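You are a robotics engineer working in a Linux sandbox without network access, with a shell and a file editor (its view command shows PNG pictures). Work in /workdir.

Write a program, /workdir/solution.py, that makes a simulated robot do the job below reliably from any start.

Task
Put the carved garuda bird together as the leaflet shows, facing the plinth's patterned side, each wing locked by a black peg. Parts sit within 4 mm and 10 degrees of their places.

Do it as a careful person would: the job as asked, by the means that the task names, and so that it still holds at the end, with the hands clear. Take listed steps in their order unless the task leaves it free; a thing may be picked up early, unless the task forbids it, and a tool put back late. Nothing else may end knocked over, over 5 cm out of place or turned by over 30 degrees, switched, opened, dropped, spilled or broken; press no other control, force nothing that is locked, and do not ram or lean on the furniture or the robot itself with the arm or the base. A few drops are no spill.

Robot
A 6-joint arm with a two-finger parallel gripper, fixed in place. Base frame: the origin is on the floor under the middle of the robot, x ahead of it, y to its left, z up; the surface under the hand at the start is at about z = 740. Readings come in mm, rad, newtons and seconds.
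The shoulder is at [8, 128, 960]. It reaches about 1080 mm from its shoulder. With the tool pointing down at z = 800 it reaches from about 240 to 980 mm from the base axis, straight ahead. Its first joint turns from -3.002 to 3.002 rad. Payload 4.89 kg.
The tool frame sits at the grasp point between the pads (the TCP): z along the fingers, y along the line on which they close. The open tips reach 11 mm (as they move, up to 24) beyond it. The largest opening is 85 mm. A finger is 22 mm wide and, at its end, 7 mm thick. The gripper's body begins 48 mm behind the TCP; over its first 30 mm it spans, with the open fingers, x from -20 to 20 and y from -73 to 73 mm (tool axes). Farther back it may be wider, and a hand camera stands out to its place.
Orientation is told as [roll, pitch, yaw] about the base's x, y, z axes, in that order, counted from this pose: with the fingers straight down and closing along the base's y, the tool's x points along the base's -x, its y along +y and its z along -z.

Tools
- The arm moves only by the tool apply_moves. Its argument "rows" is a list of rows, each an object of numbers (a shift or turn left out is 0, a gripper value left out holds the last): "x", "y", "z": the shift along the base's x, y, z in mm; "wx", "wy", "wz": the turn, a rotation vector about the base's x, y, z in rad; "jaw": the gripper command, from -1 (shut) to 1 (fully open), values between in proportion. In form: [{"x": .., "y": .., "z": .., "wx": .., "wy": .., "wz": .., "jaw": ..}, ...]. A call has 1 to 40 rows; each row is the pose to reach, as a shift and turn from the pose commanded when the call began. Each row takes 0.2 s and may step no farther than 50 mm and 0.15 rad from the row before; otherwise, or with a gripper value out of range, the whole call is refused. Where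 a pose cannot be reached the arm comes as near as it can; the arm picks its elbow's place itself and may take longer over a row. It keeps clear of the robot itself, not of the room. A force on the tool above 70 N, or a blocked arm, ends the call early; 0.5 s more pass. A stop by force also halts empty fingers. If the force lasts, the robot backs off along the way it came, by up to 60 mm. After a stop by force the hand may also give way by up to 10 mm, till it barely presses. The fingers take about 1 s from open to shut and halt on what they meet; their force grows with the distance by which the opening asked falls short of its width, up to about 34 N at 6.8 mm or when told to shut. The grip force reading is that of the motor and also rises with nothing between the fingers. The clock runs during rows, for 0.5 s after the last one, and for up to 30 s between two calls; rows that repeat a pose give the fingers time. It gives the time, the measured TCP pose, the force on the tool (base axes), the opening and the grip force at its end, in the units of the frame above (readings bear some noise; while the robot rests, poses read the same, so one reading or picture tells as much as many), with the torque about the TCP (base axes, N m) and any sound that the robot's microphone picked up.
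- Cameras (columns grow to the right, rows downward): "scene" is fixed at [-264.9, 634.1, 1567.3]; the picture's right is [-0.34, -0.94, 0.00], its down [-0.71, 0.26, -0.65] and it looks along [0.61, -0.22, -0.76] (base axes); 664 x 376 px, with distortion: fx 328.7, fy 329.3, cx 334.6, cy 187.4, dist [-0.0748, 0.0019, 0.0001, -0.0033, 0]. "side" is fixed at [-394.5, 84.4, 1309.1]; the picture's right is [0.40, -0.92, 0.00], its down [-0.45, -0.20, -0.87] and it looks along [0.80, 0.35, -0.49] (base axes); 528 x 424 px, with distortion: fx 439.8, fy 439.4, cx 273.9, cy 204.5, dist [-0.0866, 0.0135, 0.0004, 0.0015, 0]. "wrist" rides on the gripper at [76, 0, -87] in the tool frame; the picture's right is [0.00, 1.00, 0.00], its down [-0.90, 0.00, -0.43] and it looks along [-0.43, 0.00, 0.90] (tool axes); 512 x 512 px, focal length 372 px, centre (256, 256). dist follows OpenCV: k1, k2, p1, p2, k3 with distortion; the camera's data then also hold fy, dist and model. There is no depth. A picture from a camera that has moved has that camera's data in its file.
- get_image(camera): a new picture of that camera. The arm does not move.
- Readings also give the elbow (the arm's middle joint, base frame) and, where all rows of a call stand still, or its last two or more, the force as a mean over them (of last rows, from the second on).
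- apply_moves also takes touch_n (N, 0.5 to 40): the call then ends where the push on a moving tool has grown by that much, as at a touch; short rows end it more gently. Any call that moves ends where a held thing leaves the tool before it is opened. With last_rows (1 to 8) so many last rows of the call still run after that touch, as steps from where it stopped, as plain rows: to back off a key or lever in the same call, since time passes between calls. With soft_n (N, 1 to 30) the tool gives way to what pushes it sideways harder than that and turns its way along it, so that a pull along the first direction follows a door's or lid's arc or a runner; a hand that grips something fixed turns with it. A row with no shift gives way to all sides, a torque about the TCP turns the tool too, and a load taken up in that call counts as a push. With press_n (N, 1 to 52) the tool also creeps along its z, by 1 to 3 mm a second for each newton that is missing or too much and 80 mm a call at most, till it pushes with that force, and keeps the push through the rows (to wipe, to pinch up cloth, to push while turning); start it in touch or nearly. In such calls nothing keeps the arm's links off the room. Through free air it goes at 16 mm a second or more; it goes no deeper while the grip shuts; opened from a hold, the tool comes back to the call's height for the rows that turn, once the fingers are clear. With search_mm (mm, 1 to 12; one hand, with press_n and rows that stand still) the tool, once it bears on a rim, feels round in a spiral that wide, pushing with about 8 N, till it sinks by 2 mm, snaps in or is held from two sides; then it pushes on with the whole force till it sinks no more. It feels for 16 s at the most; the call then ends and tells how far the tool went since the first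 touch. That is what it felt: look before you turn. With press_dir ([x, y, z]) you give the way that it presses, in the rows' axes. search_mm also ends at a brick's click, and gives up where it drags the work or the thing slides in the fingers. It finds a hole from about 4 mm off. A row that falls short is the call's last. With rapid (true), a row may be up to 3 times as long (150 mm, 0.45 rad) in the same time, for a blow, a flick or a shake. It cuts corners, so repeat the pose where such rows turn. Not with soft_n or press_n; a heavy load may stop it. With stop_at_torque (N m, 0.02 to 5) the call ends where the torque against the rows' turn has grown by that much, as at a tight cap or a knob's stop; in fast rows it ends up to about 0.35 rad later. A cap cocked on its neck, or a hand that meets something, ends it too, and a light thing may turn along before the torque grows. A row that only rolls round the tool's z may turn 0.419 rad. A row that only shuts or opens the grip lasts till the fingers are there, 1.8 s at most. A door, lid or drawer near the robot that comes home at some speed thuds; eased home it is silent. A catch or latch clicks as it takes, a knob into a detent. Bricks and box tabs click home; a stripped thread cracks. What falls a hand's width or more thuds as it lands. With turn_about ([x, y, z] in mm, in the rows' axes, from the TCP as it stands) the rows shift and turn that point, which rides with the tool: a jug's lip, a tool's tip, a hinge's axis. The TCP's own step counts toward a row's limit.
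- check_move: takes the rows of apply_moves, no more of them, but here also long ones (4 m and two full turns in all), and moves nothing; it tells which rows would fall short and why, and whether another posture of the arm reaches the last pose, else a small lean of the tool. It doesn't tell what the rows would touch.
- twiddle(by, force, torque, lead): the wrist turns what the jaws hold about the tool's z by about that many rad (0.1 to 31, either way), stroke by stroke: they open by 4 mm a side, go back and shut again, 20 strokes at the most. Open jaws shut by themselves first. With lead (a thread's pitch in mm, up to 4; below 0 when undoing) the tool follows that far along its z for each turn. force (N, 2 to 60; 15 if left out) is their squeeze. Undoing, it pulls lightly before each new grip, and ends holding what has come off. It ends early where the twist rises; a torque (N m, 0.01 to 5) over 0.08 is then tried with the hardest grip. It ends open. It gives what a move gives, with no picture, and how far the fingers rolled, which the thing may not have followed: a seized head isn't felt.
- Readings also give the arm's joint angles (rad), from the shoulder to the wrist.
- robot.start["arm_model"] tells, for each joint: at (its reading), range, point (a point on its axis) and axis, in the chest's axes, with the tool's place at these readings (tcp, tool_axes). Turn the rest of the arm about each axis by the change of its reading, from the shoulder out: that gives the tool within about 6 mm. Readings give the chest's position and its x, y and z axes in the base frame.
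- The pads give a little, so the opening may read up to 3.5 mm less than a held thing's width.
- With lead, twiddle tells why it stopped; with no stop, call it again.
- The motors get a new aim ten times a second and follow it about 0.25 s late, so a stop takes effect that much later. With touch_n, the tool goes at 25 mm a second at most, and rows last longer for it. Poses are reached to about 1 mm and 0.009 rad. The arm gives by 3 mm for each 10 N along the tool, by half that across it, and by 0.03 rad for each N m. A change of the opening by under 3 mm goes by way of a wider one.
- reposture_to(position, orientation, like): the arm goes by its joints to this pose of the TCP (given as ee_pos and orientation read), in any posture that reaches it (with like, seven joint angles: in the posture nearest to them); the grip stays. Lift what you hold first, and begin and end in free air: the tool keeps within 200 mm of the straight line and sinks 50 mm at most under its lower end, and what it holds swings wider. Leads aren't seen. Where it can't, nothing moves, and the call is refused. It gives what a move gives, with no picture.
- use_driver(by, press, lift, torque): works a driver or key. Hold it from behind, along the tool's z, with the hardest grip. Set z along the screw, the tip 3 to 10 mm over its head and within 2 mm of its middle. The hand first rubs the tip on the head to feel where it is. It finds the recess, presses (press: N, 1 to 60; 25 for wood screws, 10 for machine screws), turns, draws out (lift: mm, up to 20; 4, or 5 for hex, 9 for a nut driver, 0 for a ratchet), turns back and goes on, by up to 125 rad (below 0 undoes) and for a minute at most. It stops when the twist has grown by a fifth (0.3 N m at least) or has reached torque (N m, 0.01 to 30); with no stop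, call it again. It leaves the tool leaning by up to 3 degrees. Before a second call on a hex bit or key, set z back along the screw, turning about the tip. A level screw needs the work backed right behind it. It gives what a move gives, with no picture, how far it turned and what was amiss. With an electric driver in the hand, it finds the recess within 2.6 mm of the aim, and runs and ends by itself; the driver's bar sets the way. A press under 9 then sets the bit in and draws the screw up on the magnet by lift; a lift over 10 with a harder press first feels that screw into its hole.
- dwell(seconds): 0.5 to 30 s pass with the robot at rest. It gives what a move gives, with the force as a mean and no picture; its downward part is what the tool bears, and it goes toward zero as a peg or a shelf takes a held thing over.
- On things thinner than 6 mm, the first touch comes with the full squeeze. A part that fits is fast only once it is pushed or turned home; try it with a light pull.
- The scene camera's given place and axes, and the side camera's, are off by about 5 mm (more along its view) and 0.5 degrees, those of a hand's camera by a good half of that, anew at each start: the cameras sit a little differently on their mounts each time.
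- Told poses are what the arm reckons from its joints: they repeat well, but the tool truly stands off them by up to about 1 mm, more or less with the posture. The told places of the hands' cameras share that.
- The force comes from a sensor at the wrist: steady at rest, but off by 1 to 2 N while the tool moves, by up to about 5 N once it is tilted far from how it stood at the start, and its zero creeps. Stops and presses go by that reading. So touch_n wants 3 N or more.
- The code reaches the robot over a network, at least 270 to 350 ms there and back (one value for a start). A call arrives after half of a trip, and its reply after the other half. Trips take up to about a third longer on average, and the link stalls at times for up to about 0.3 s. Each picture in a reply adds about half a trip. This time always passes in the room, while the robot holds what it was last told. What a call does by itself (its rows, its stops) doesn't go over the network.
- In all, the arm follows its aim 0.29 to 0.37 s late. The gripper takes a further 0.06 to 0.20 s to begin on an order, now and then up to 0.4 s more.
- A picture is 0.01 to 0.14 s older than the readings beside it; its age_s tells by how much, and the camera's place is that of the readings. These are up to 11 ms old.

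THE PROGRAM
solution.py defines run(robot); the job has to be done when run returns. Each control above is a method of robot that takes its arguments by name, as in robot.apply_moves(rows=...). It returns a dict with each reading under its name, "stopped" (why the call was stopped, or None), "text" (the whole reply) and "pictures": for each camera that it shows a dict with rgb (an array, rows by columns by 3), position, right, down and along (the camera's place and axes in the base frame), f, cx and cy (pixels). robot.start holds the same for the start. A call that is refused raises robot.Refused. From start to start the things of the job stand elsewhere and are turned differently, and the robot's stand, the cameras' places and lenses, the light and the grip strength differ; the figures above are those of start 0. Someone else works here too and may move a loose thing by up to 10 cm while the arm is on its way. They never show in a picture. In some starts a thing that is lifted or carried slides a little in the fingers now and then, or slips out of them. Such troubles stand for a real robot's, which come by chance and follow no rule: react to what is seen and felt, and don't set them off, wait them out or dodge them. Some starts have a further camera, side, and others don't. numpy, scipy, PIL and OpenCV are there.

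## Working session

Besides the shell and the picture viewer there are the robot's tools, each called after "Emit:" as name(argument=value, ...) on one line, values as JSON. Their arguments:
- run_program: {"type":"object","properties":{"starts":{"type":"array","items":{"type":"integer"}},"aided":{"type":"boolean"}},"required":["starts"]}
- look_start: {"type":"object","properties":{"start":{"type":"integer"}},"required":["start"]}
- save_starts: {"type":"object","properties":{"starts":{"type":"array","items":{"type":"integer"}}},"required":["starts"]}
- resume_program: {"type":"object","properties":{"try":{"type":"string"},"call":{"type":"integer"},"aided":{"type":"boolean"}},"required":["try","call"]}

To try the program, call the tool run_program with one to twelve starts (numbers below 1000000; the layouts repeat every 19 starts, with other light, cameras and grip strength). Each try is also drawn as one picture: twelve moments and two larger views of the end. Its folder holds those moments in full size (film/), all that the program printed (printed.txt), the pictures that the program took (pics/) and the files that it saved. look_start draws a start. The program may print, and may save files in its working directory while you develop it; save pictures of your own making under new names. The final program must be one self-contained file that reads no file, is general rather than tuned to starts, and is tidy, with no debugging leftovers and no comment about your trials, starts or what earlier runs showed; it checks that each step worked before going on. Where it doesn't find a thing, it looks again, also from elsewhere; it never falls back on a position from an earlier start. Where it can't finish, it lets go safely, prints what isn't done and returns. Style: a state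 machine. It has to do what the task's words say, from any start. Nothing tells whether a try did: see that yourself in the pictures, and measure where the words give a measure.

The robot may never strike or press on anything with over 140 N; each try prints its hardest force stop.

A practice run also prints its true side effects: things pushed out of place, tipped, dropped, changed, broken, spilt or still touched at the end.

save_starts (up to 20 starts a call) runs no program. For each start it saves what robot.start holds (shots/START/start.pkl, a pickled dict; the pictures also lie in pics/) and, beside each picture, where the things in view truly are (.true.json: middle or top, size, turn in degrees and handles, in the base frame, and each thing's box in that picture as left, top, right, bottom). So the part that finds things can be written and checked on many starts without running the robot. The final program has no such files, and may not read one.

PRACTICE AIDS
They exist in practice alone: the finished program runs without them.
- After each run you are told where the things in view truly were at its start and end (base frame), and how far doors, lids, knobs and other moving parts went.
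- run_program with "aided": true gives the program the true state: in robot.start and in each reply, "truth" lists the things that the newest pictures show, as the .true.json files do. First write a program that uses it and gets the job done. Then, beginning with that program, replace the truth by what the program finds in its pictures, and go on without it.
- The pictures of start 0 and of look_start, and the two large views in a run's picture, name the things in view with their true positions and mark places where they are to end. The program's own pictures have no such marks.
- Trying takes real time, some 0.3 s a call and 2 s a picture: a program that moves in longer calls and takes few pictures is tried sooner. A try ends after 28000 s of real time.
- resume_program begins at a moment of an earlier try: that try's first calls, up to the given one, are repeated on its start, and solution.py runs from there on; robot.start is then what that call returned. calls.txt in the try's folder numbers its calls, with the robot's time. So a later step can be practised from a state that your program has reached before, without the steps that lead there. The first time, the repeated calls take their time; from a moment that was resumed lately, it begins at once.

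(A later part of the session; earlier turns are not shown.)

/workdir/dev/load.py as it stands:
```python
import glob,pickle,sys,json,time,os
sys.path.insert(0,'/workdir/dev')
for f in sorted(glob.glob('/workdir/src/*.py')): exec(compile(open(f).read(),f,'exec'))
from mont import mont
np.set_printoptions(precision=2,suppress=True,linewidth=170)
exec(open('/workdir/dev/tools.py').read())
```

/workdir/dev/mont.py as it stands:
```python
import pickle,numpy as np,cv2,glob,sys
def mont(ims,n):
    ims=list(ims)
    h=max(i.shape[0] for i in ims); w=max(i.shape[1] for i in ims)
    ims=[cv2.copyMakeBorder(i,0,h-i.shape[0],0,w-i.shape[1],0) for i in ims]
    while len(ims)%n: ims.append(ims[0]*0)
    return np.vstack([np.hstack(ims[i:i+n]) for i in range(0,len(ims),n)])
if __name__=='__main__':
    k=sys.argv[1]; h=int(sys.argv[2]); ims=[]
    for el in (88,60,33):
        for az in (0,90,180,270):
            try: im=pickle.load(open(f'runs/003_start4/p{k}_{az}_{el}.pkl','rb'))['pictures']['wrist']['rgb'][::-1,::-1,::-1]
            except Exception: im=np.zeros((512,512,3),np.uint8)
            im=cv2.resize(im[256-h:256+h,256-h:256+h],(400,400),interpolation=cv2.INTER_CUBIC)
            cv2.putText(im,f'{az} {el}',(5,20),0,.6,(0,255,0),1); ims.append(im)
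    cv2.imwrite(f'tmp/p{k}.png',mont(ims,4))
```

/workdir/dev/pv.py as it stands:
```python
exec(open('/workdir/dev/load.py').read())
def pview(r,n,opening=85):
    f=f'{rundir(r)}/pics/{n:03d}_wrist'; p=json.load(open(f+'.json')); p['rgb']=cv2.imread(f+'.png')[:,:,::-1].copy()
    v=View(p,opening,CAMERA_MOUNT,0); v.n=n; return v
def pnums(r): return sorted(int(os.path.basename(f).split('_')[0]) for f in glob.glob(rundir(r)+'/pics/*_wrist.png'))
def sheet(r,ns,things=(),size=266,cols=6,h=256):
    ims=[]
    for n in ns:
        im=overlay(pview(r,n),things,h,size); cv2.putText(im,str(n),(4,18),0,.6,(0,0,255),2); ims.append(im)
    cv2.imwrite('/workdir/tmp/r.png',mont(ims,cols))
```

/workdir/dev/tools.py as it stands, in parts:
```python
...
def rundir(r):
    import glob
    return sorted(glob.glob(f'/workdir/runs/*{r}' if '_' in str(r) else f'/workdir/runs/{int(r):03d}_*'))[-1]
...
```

```bash
cd /workdir && rm -f tmp/r.png && python3 -c "
exec(open('dev/pv.py').read())
n=pnums('043_start99'); print(len(n), n[-12:])
sheet('043_start99', n[-12:], size=380, cols=4)
"; cat runs/043_start99/printed.txt; ls runs/043_start99 runs/043_start99/film
```

```text
138 [467, 471, 474, 478, 481, 485, 487, 489, 497, 500, 503, 506]
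The bird is put together.
runs/043_start99:
calls.txt
film
film.png
pics
printed.txt
solution.py

runs/043_start99/film:
00_0s.png
01_28s.png
02_94s.png
03_120s.png
04_158s.png
05_227s.png
06_288s.png
07_395s.png
08_492s.png
09_611s.png
10_841s.png
11_907s.png
```

View /workdir/tmp/r.png

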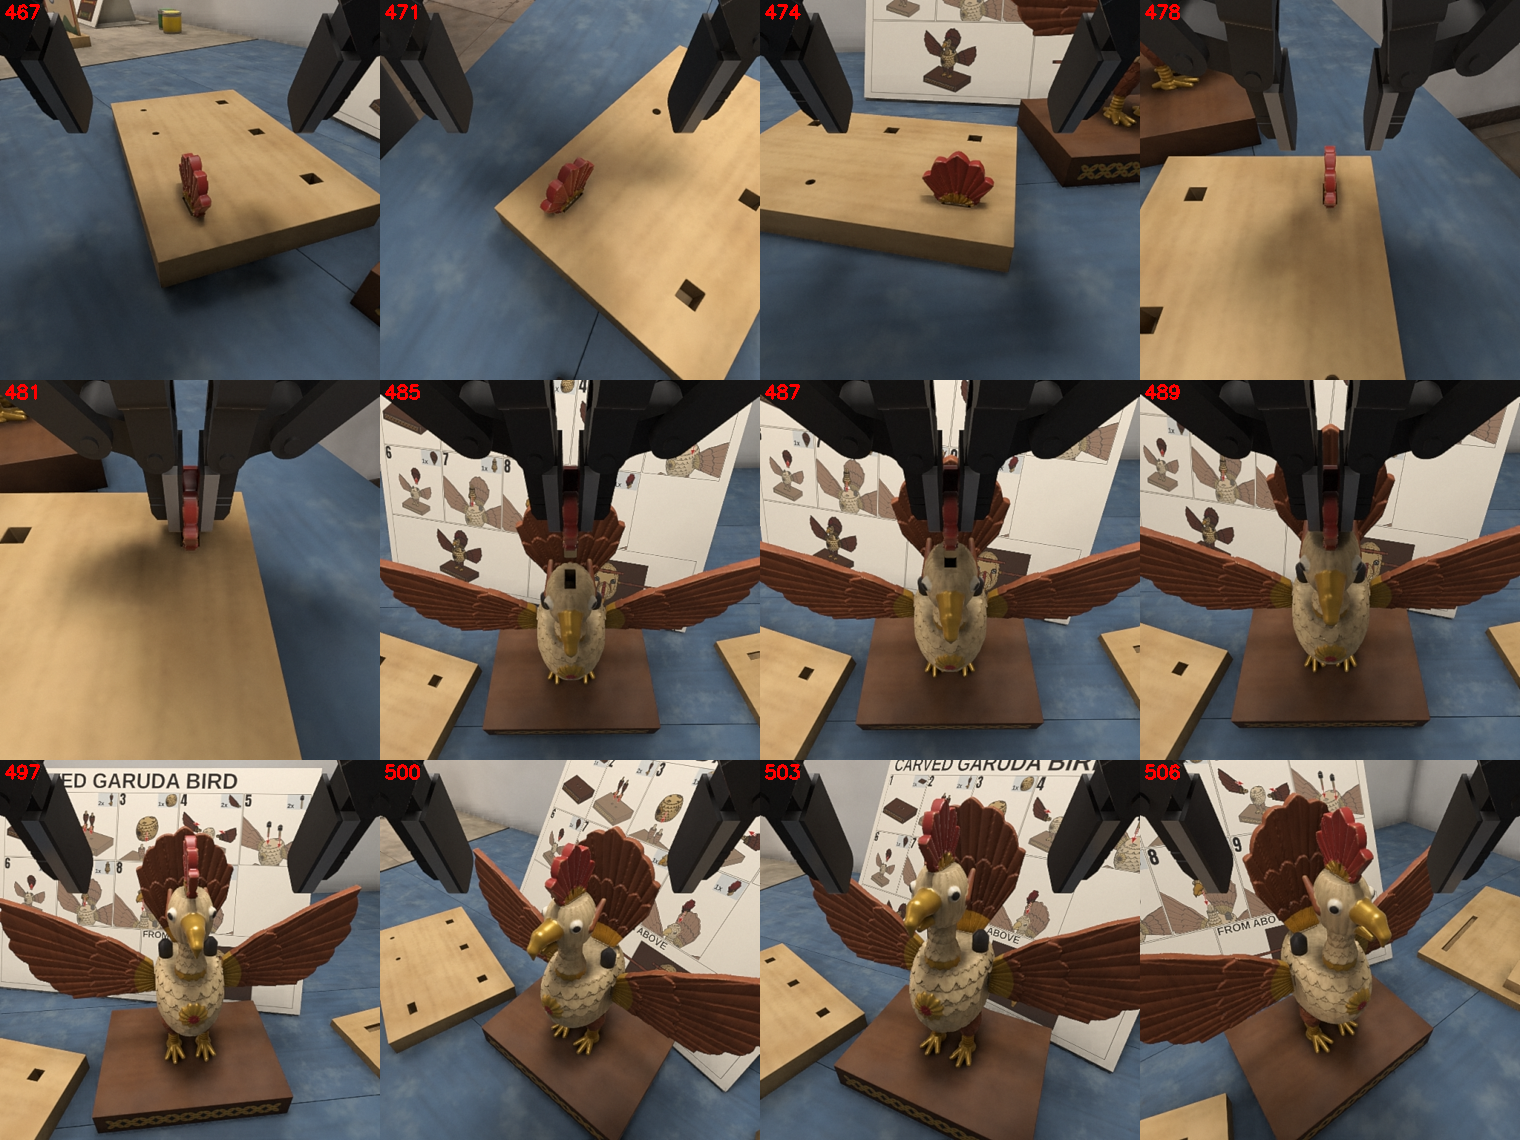

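```bash
cd /workdir && for s in 92 94 95 96 97 98 99 100 101 102 103 104; do echo "== $s"; cat runs/043_start$s/printed.txt; tail -1 runs/043_start$s/calls.txt | cut -c1-120; done; grep -n -i -E "truth|open\(|imwrite|pickle|np\.load|start [0-9]|trial|earlier run|debug|TODO|sleep" solution.py
```

```text
== 92
The bird is put together.
476 921.4 s apply_moves
== 94
The bird is put together.
459 937.9 s apply_moves
== 95
The bird is put together.
431 818.2 s apply_moves
== 96
The bird is put together.
462 890.6 s apply_moves
== 97
LOCATE: the peg is not where it was
The bird is put together.
476 965.5 s apply_moves
== 98
The bird is put together.
487 922.9 s apply_moves
== 99
The bird is put together.
459 906.4 s apply_moves
== 100
LOCATE: the peg is not where it was
The bird is put together.
470 927.0 s apply_moves
== 101
LOCATE: the peg is not where it was
PICK: the peg has been moved
SHOVE: the peg is out of reach
SHOVE: the peg is out of reach
SHOVE: the peg is out of reach
LOCATE: the peg is not where it was
The bird is put together.
565 1106.2 s apply_moves
== 102
LOCATE: the wing is not where it was
LOCATE: the wing is not where it was
LOCATE: the tail is not where it was
The bird is put together.
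512 946.2 s apply_moves
== 103
The bird is put together.
477 965.5 s apply_moves
== 104
The bird is put together.
425 788.8 s apply_moves
957:def trial_rotations(level):
987:    rotations = trial_rotations(kind in FURNITURE)
1320:    def in_the_open(self, tool, load):
1341:        out, into = self.in_the_open(start, load), self.in_the_open(end, load)
1499:def room_to_open(part, grasp, space, extras, skew=0.0):
1522:            and room_to_open(part, grasp, space, (24, 14, 8, 4), grasp.skew))
1537:                and room_to_open(part.at(frame), grasp, space, (16, 10, 6)))
1617:            room = (way, spot, yaw) not in plans and room_to_open(part.at(goal), grasp, space, (16, 10, 6))
2545:                    and room_to_open(part.at(goal), hold, space, (10,))):
```

View /workdir/runs/043_start101/film.png

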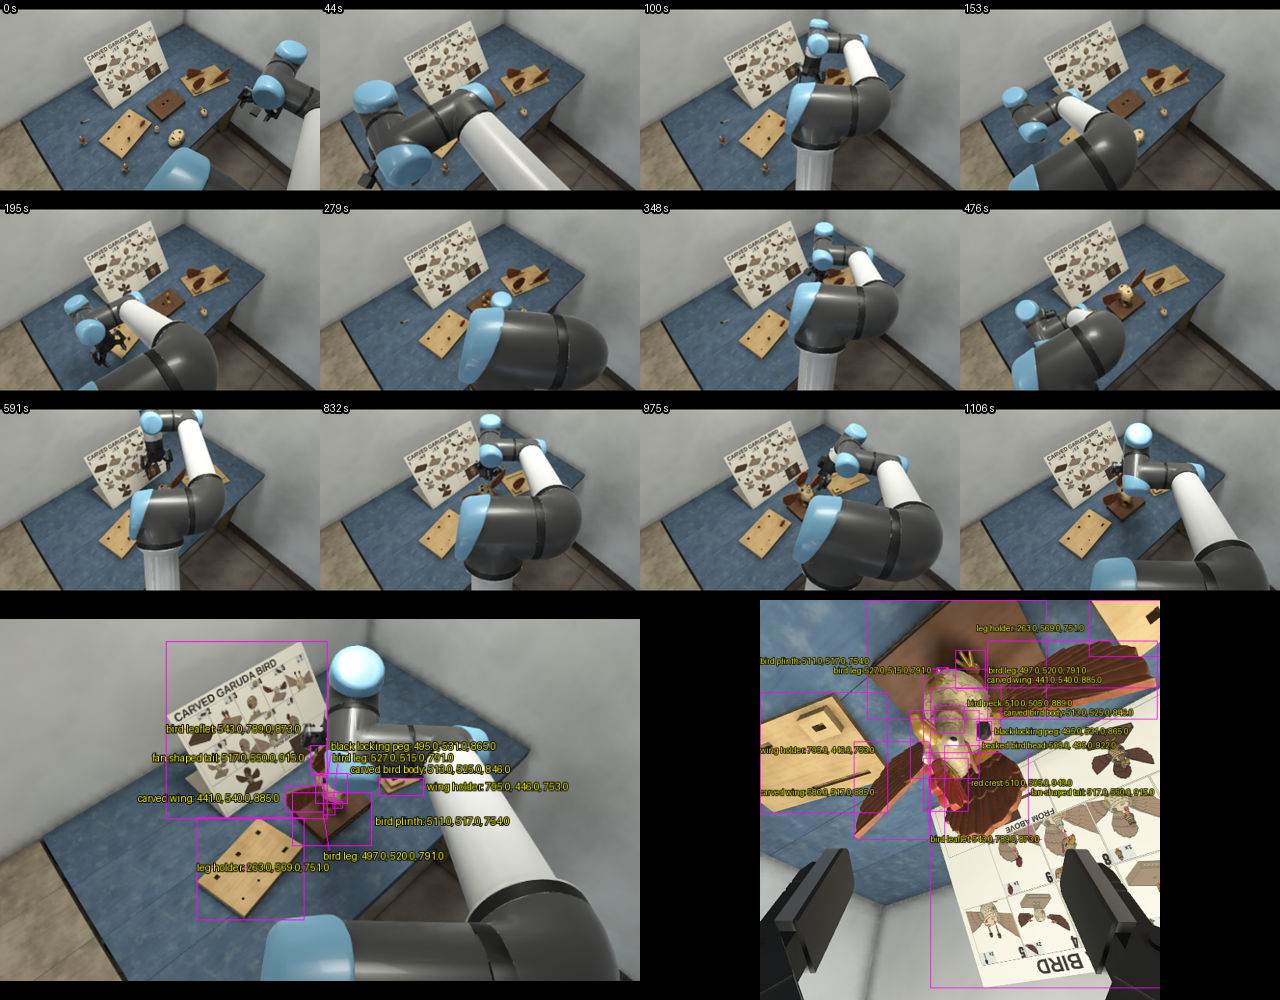

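View /workdir/runs/043_start102/film.png

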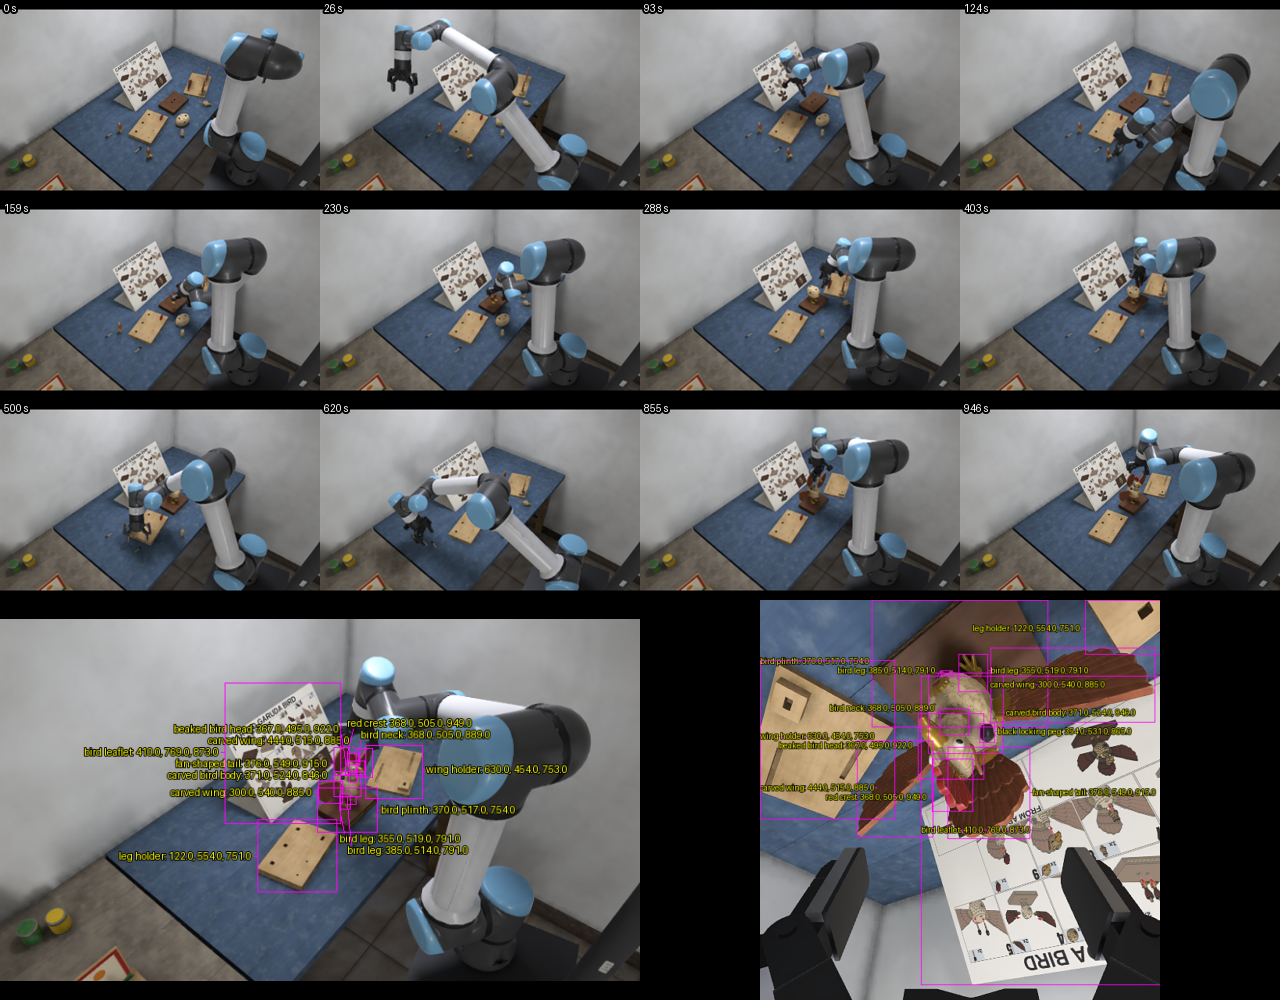

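```bash
cd /workdir && rm -f tmp/r.png && python3 -c "
exec(open('dev/pv.py').read())
ims=[]
for s in [92,94,95,96,97,98,99,100,101,102,103,104]:
    r=f'043_start{s}'; n=pnums(r)[-4]
    im=cv2.imread(f'{rundir(r)}/pics/{n:03d}_wrist.png'); im=cv2.resize(im,(400,400)); cv2.putText(im,str(s),(4,22),0,.8,(0,0,255),2); ims.append(im)
cv2.imwrite('tmp/r.png',mont(ims,4))
"; awk '$2>430 && $2<800' runs/043_start101/calls.txt | awk '{printf "%s:%s:%s  ", $1,$2,substr($4,1,5)} END{print ""}'
```

```text
224:432.8:apply  225:433.1:get_i  226:434.6:check  227:437.3:apply  228:437.6:get_i  229:438.2:check  230:441.1:apply  231:441.4:get_i  232:442.0:check  233:446.8:apply  234:447.1:get_i  235:451.7:apply  236:452.1:check  237:454.8:apply  238:455.1:get_i  239:455.7:check  240:461.2:apply  241:461.6:get_i  242:462.1:check  243:466.7:apply  244:467.1:get_i  245:471.9:check  246:474.8:apply  247:475.1:get_i  248:475.7:check  249:478.6:apply  250:478.9:get_i  251:479.5:check  252:482.6:apply  253:483.0:get_i  254:501.6:check  255:503.5:apply  256:506.0:apply  257:506.4:get_i  258:509.9:apply  259:511.6:apply  260:511.9:get_i  261:514.3:apply  262:514.9:check  263:518.0:apply  264:518.3:get_i  265:520.2:apply  266:524.2:apply  267:525.8:apply  268:528.5:apply  269:528.8:check  270:531.0:apply  271:532.9:apply  272:533.2:get_i  273:533.8:check  274:537.1:apply  275:537.5:get_i  276:538.0:check  277:541.0:apply  278:541.3:get_i  279:544.0:check  280:545.9:apply  281:550.2:apply  282:550.5:get_i  283:554.1:apply  284:555.8:apply  285:556.1:get_i  286:558.5:apply  287:559.5:check  288:568.0:apply  289:568.3:get_i  290:571.0:apply  291:571.3:get_i  292:575.8:apply  293:576.1:get_i  294:578.3:apply  295:581.0:apply  296:581.4:check  297:584.7:apply  298:586.7:apply  299:587.0:get_i  300:587.5:check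  301:590.7:apply  302:591.0:get_i  303:592.7:check  304:600.4:apply  305:600.7:get_i  306:601.6:check  307:604.6:apply  308:604.9:get_i  309:624.3:check  310:626.4:apply  311:629.8:apply  312:630.1:get_i  313:632.4:apply  314:632.9:check  315:636.0:apply  316:637.9:apply  317:638.2:get_i  318:638.9:check  319:645.0:apply  320:645.3:get_i  321:646.0:check  322:653.8:apply  323:654.1:get_i  324:670.4:apply  325:670.7:check  326:672.1:apply  327:672.4:get_i  328:673.0:check  329:676.4:apply  330:676.7:get_i  331:677.3:check  332:680.8:apply  333:681.2:get_i  334:697.6:apply  335:698.1:check  336:700.0:apply  337:700.3:get_i  338:700.9:check  339:704.2:apply  340:704.5:get_i  341:705.2:check  342:707.9:apply  343:708.2:get_i  344:721.1:apply  345:723.6:apply  346:723.9:get_i  347:724.5:check  348:726.8:apply  349:727.1:get_i  350:727.8:check  351:732.3:apply  352:732.6:get_i  353:733.3:check  354:737.6:apply  355:738.0:get_i  356:738.5:check  357:741.3:apply  358:741.6:get_i  359:742.2:check  360:745.3:apply  361:745.6:get_i  362:746.2:check  363:749.7:apply  364:750.0:get_i  365:750.6:check  366:752.7:apply  367:753.0:get_i  368:753.6:check  369:758.3:apply  370:758.6:get_i  371:762.7:check  372:765.6:apply  373:766.0:get_i  374:766.5:check  375:769.9:apply  376:770.2:get_i  377:770.8:check  378:773.9:apply  379:774.2:get_i  380:778.9:apply  381:779.3:check  382:782.5:apply  383:782.8:get_i  384:783.4:check  385:787.7:apply  386:788.0:get_i  387:788.6:check  388:793.3:apply  389:793.6:get_i  390:797.6:check  391:799.5:apply  392:799.9:get_i  
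```

View /workdir/tmp/r.png

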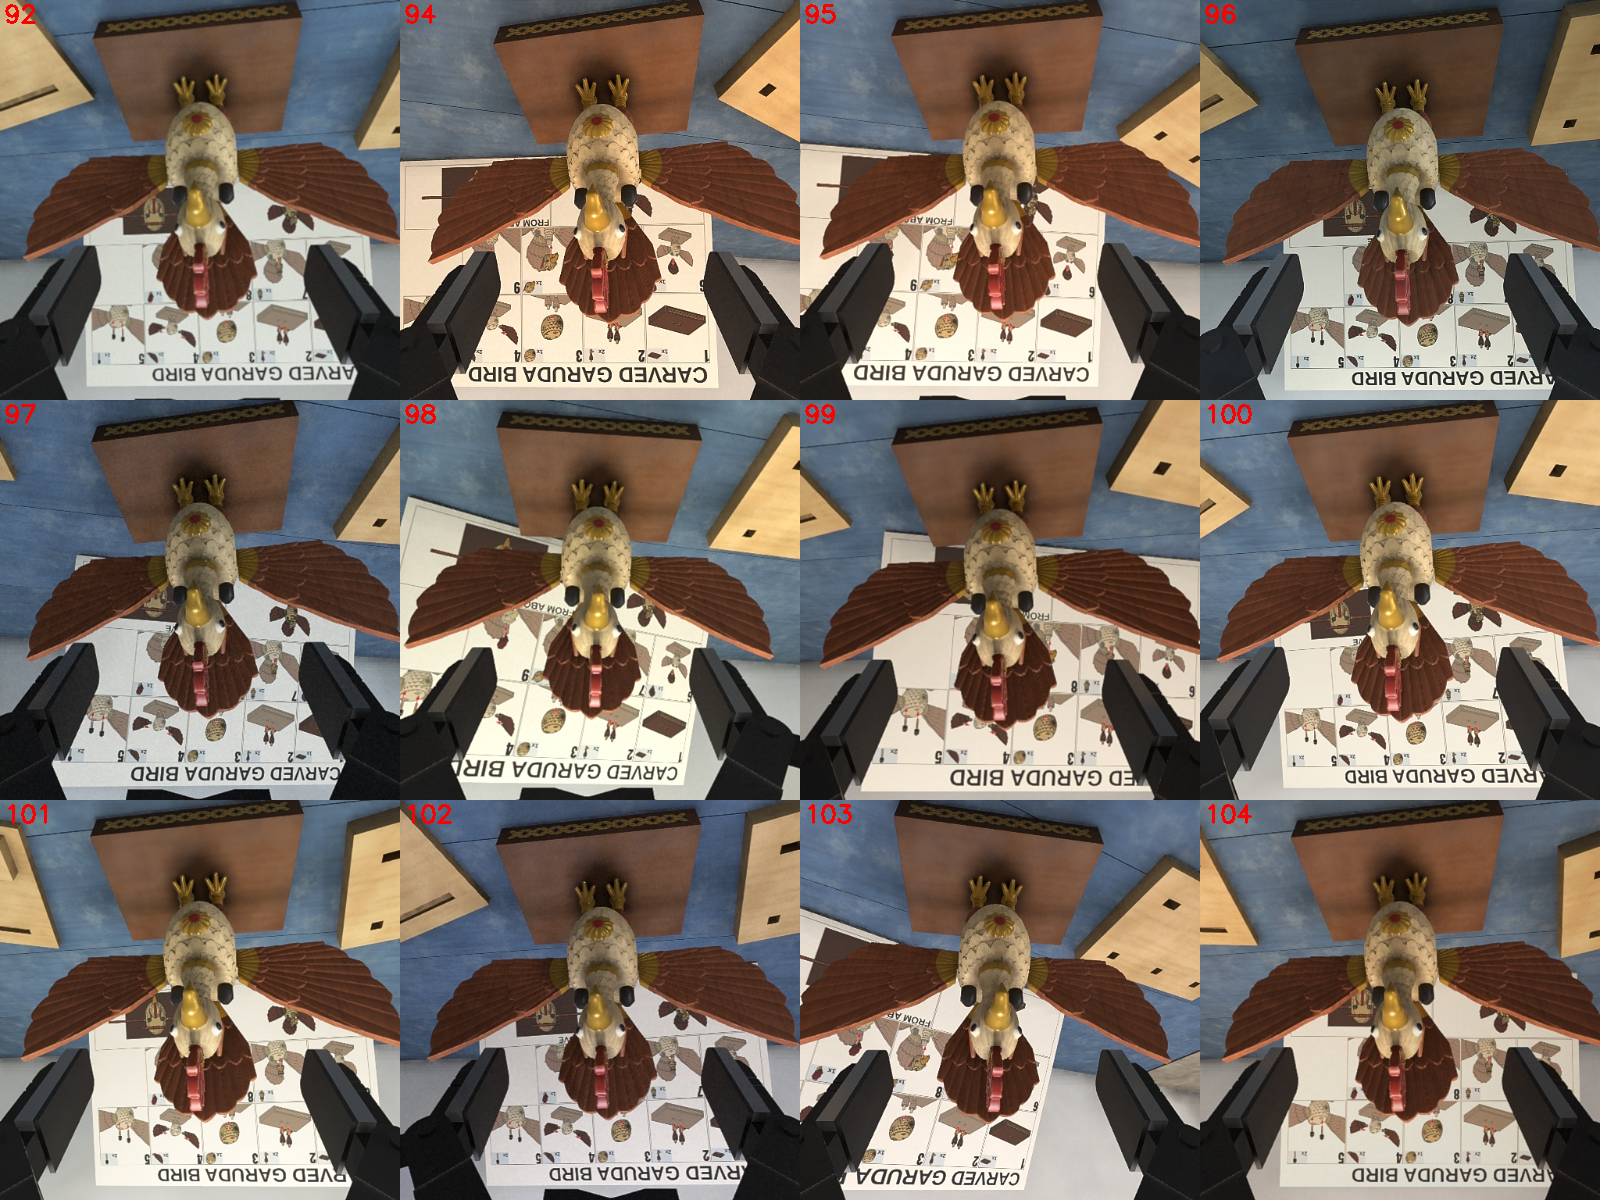

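```bash
cd /workdir && rm -f tmp/r.png && python3 -c "
exec(open('dev/pv.py').read())
r='043_start101'
n=pnums(r); print(n)
ns=[k for k in n if 325<=k<=445][:30]
sheet(r, ns, size=266, cols=6)
"
```

```text
[0, 2, 6, 9, 13, 16, 20, 23, 27, 31, 36, 40, 43, 47, 51, 55, 59, 62, 66, 70, 73, 77, 82, 85, 92, 94, 97, 104, 107, 110, 114, 117, 122, 125, 130, 132, 135, 142, 146, 149, 152, 156, 160, 164, 168, 170, 173, 179, 182, 186, 189, 192, 197, 200, 204, 207, 209, 211, 218, 221, 224, 227, 230, 235, 238, 243, 245, 247, 249, 256, 259, 262, 265, 268, 273, 276, 279, 282, 286, 289, 294, 297, 301, 310, 313, 316, 320, 323, 328, 330, 332, 338, 342, 345, 348, 353, 358, 361, 364, 369, 372, 375, 379, 382, 386, 389, 392, 395, 398, 401, 405, 408, 411, 414, 417, 420, 423, 427, 431, 434, 437, 440, 443, 447, 450, 455, 457, 459, 465, 468, 471, 474, 477, 482, 485, 489, 491, 493, 500, 503, 506, 510, 513, 517, 520, 524, 526, 528, 535, 539, 542, 545, 548, 552, 555, 559, 561, 563, 570, 573, 576, 579, 582, 586, 589, 593, 595, 597, 605, 608, 611, 614]
```

View /workdir/tmp/r.png

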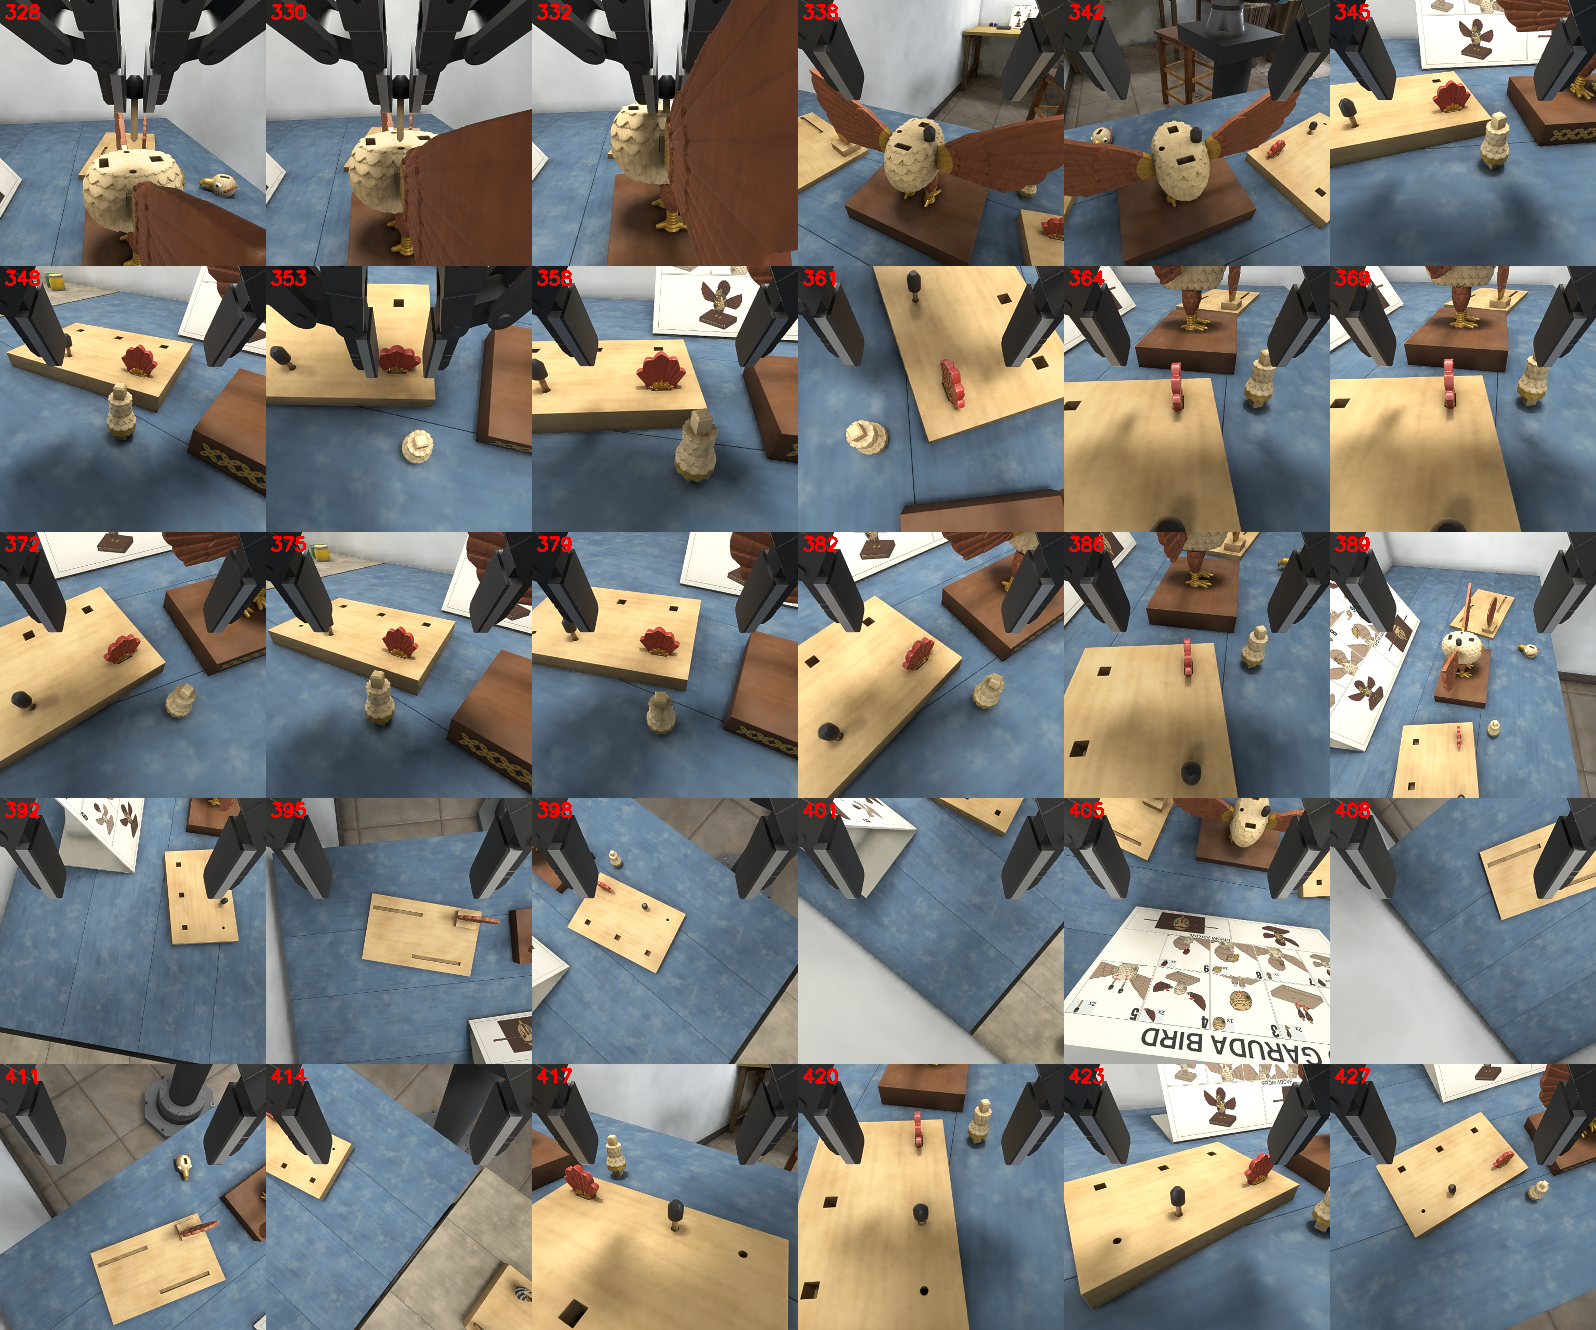

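```bash
cd /workdir && wc -l src/* && grep -n -E "^(def|class) |^    def " solution.py | awk -F: '{printf "%s:%s | ", $1, $2}' | sed 's/    def /./g; s/def //g' | cut -c1-9000; echo; cat dev/load.py; ls dev
```

```text
   115 src/a_geometry.py
   186 src/b_shapes.py
   175 src/c_parts.py
   100 src/d_kinematics.py
   247 src/e_pictures.py
   390 src/f_finding.py
   165 src/g_space.py
   299 src/h_grasps.py
   131 src/i_arm.py
   191 src/j_scene.py
   248 src/k_lookout.py
   354 src/l_job.py
  2601 total
44:pose(rotation=None, position=(0, 0, 0)) | 52:shift(x=0.0, y=0.0, z=0.0) | 56:turn(vector, about=(0, 0, 0)) | 62:inverse(frame) | 66:apply(frame, points) | 70:unit(vectors) | 75:length(vector) | 79:wrap(angle) | 83:turn_between(start, end) | 88:turn_onto(source, target) | 97:blend(start, end, share) | 102:yaw_of(frame) | 106:tilt_of(frame) | 110:upright(position, yaw) | 114:heading(angle) | 126:class Solid | 129:.__init__(self, points, colour) | 148:.front(self, eye) | 151:.outline(self, eye) | 156:.distance(self, points) | 161:class Mark | 164:.__init__(self, rim, normal=EZ, colour=HOLE) | 173:.front(self, eye) | 176:.outline(self, eye) | 180:class Shape | 181:.__init__(self, solids, marks=()) | 188:.exposed(self, points) | 192:.skin(self, count) | 207:.cloud(self) | 216:ring(radius, z, x=0.0, y=0.0, radius_y=None, count=24) | 222:rectangle(width, depth, z, x=0.0, y=0.0) | 227:block(colour, *layers, x=0.0, y=0.0) | 232:box(colour, xs, ys, zs) | 236:turned(colour, *layers) | 241:oval(colour, *layers, half_width=np.inf) | 248:rod(colour, start, start_radius, end, end_radius) | 255:plate(colour, thickness, outline) | 260:prism(colour, width, outline) | 265:mirrored(outline) | 269:class Thing | 272:.__init__(self, kind, frame, shape=None) | 277:.centre(self) | 281:.vertices(self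) | 285:.cloud(self) | 288:.at(self, frame) | 291:.distance(self, points, within=30.0) | 313:tenon(width, depth, height) | 317:plinth_shape() | 323:leg_shape() | 333:body_shape() | 345:wing_shape() | 356:peg_shape() | 361:tail_shape() | 368:neck_shape() | 375:head_shape() | 388:crest_shape() | 398:leg_holder_shape() | 405:wing_holder_shape() | 412:leaflet_shape() | 434:same_poses(kind, frame) | 440:nearest_same(kind, frame, other) | 444:class Place | 447:.__init__(self, name, parent, seat, depth, way=-EZ, tip=(0, 0, 0)) | 451:.drawn_out(self, frame, distance) | 454:.misfit(self, frame, goal) | 497:finger_tip(opening) | 503:hand_shape(opening) | 522:hand_at(tool, opening) | 526:arm_frames(joints) | 534:joints_for(tool, spare=0.02) | 558:arm_links(joints) | 569:distance_to_lines(points, lines) | 592:ramp(values, zero, one) | 596:hues_of(rgb) | 601:colour_cast(rgb, rough) | 608:rough_cast(picture, opening) | 615:paint_table() | 626:colour_maps(rgb, cast) | 647:class View | 650:.__init__(self, picture, opening, mount, cast) | 661:.eye(self) | 664:.local(self, points) | 667:.pixels(self, local) | 670:.project(self, points) | 673:.index(self, pixels) | 679:.suits(self, index, colours) | 682:.share_of(self, colour) | 685:.grain(self) | 693:.sample(self, pixels) | 698:class Canvas | 703:.__init__(self, view, things) | 714:.plus(self, thing) | 720:.draw(self, thing) | 736:.covered(self, ends) | 751:.surplus(self, index, colours) | 755:.shows(self, local, slack=4.0) | 761:class Outline | 764:.__init__(self, thing, backdrop, spacing=3.0) | 793:.measure(self, reach, plain=0.3) | 817:.rates(self, pivot) | 837:class Guess | 840:.__init__(self, thing, mm=10.0, degrees=20.0, frame=None) | 846:.moved(self, change) | 851:standing(thing, mm=10.0, degrees=20.0) | 858:evidence(outline, reach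) | 864:robust_step(rates, offsets, sure, scale, change, spread) | 874:fit(guess, backdrops, reaches=(7, 5, 3, 2)) | 886:likeness(thing, backdrops) | 906:best_fit(guesses, backdrops, enough=1.0) | 919:gains(shape, rotations, centres, backdrops, count) | 934:likely_spots(shape, backdrops, spots, count) | 957:trial_rotations(level) | 964:climb(kind, rotations, centres, backdrops, sizes, count) | 984:rough_poses(kind, backdrops, spot) | 997:gain_of(thing, backdrops) | 1011:settle(thing, backdrops) | 1022:lying_pegs(peg) | 1029:best_look_alike(thing, backdrops) | 1039:showing(backdrops, point, count=4) | 1045:best_of(kind, candidates, backdrops, hints=()) | 1063:search(kind, backdrops, places, hints=()) | 1065:.roughly_at(some) | 1079:lattice(*axes) | 1092:class SlideSearch | 1095:.__init__(self, held, edges, view, grain) | 1106:.motions(self, slides) | 1111:.pose_after(self, slide) | 1115:.merits(self, slides) | 1128:.best_among(self, slides) | 1133:.refined(self, slide) | 1138:.best(self) | 1159:class HeldPart(Thing) | 1162:.__init__(self, part, point, backdrop) | 1169:.edges_seen(self, backdrop) | 1183:.edges_known(self, backdrop) | 1192:.match(self, edges, backdrop, grain) | 1200:.track(self, backdrop, touching=False) | 1223:line(start, end, step) | 1230:sweep(start, end, straightness, lag, step) | 1244:raised(frame, height) | 1248:toward_easy_reach(tool) | 1253:ascent(start, height, step) | 1263:class Space | 1266:.__init__(self, open_floor, things, floor=TABLE_Z + 20) | 1277:.to_walls(self, points) | 1280:.leeway(self, joints) | 1294:.reaches(self, tool, passing=False) | 1300:.retreat(self, tool) | 1306:.clearance(self, thing, within=25.0) | 1311:.is_clear(self, tool, load, margin, height=TABLE_Z) | 1316:.passes(self, poses, load, margin, height=TABLE_Z) | 1320:.in_the_open(self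, tool, load) | 1339:.ways(self, start, end, load, step) | 1353:.lowered(self, start, way, load, step) | 1367:vantage(target, distance, azimuth, elevation) | 1375:effort(start, end) | 1414:class Grasp | 1417:.__init__(self, frame, point, width, cost) | 1421:.on(self, part) | 1425:.is_like(self, other) | 1429:class Plan | 1432:.__init__(self, grasp, goal, opening, place=None, short=0.0, cost=0.0) | 1436:.halt(self) | 1443:cheapest(plans) | 1447:varied(plans) | 1455:lean_cost(tool) | 1459:blindness(grasp, place) | 1468:above_table(tool, opening) | 1472:closing_lines(part, axis) | 1481:grasps_of(part) | 1499:room_to_open(part, grasp, space, extras, skew=0.0) | 1516:takes(part, grasp, space) | 1532:leaves(part, grasp, place, goal, space) | 1545:fitting_plans(part, goals, space, lean, most=60) | 1569:balanced_corners(kind) | 1574:on_table(kind, frame) | 1579:rests(kind) | 1591:letting_go(kind, rest, grasp) | 1607:resting_plans(part, space, spots) | 1624:routes(part, goals, space, spots) | 1626:.lying(station) | 1631:.moves(station) | 1637:.onward(station, lean, stops) | 1652:shoves(part, space, handiness) | 1684:class Mishap(Exception) | 1688:class Dropped(Mishap) | 1692:class Arm | 1695:.__init__(self, robot) | 1702:.tool(self) | 1708:.opening(self) | 1712:.load(self) | 1716:.let_go(self) | 1721:.look(self, touching=False) | 1730:.rows(self, poses, opening=None) | 1741:.can_follow(self, poses) | 1749:.send(self, poses, opening=None, touch=None) | 1762:.follow(self, poses, touch=None) | 1774:.eased(self, poses) | 1781:.go(self, end, step=12.0) | 1784:.feel(self, end, step, force) | 1788:.travel(self, end, space, opening=None) | 1804:.grip(self, opening) | 1815:class TableMap | 1820:.__init__(self) | 1826:.add(self, view) | 1834:.top(self) | 1844:.table(self) | 1848:.wanted_spots(self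, seen_lately, here) | 1859:class Scene | 1862:.__init__(self, start) | 1867:.things(self, *but) | 1870:.open_floor(self) | 1874:.space(self, *but) | 1877:.backdrops(self, views, *but, also=()) | 1880:.to_edge(self, spots) | 1884:.places(self, around=None, reach=150.0, spacing=6.0) | 1893:.handiness(self, part, spots) | 1903:.free_spots(self, part, count=3) | 1913:.missing(self, kinds) | 1917:.in_slots(self, kind, *but) | 1924:.discover(self, kinds, views, around=None, reach=150.0) | 1941:.add(self, place, thing) | 1945:.remove(self, thing) | 1949:.lose(self, thing) | 1958:.take_off(self, name) | 1965:.move(self, name, thing) | 1973:.ideal(self, name) | 1979:.seat(self, place, gap=0.0) | 1982:.goal(self, place) | 1989:.misfit(self, place, thing) | 1992:.gap(self, place) | 1995:.is_home(self, place) | 2016:true_mount(plinth, backdrops) | 2032:hidden(point, eye, things) | 2037:in_sight(thing, backdrop, share=0.6) | 2041:nudged(thing, mm, degrees) | 2048:swayed(guess, shifts) | 2055:class Lookout | 2058:.__init__(self, arm, scene) | 2062:.view_of(self, target, distance, elevation, space, screens=(), sides=(), apart=55) | 2081:.views_of(self, target, distance, elevations, screens=(), shunned=(), apart=55) | 2091:.glimpse(self) | 2102:.survey(self) | 2116:.calibrate(self, views, others=()) | 2130:.review(self, views, *but) | 2145:.locate(self, part) | 2160:.search_near(self, point, elevations) | 2167:.find_fitted(self, views) | 2176:.find_bird(self) | 2185:.check_bird(self, target, fresh=None) | 2210:.track_bird(self, views, also=(), sways=()) | 2226:.find_seated(self, place, views) | 2242:.note_held(self, part, grasp) | 2270:class Job | 2271:.__init__(self, robot) | 2278:.step(self, state) | 2290:.undone(self) | 2293:.survey(self) | 2317:.choose(self) | 2339:.search(self) |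 2358:.locate(self) | 2362:.plans(self) | 2371:.approach(self) | 2389:.shove(self) | 2406:.pick(self) | 2428:.tool_at(self, gap) | 2432:.misfit(self) | 2435:.is_entered(self) | 2440:.carry(self) | 2448:.sight(self, touching=False) | 2464:.offsets(self) | 2472:.insert(self) | 2489:.press(self) | 2506:.set_down(self) | 2515:.release(self) | 2528:.check(self) | 2536:.refuges(self) | 2550:.recover(self) | 2571:.finish(self) | 2581:.give_up(self) | 2598:run(robot) | 

import glob,pickle,sys,json,time,os
sys.path.insert(0,'/workdir/dev')
for f in sorted(glob.glob('/workdir/src/*.py')): exec(compile(open(f).read(),f,'exec'))
from mont import mont
np.set_printoptions(precision=2,suppress=True,linewidth=170)
exec(open('/workdir/dev/tools.py').read())
base0.py
base1.py
build.sh
cal0.py
cal1.py
clean.sh
e1.py
e2.py
exp6.py
exp7.py
exp8.py
lg
load.py
load0.py
mk16.py
mk24.py
mk29.py
mont.py
names.py
o2.py
oh.py
ov.py
oz.py
pfit.py
pshapes.py
pv.py
sm
st1.py
sub.py
t1.py
t10.py
t11.py
t12.py
t13.py
t14.py
t15.py
t16.py
t17.py
t18.py
t19.py
t2.py
t20.py
t21.py
t22.py
t23.py
t24
t24.py
t25.py
t26.py
t27.py
t28.py
t29.py
t3.py
t30.py
t31.py
t32.py
t33.py
t34.py
t35.py
t36.py
t37.py
t38.py
t39.py
t4.py
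t5.py
t6.py
t7.py
t8.py
t9.py
tools.py
tr.py
trace.py
vis0.py
```

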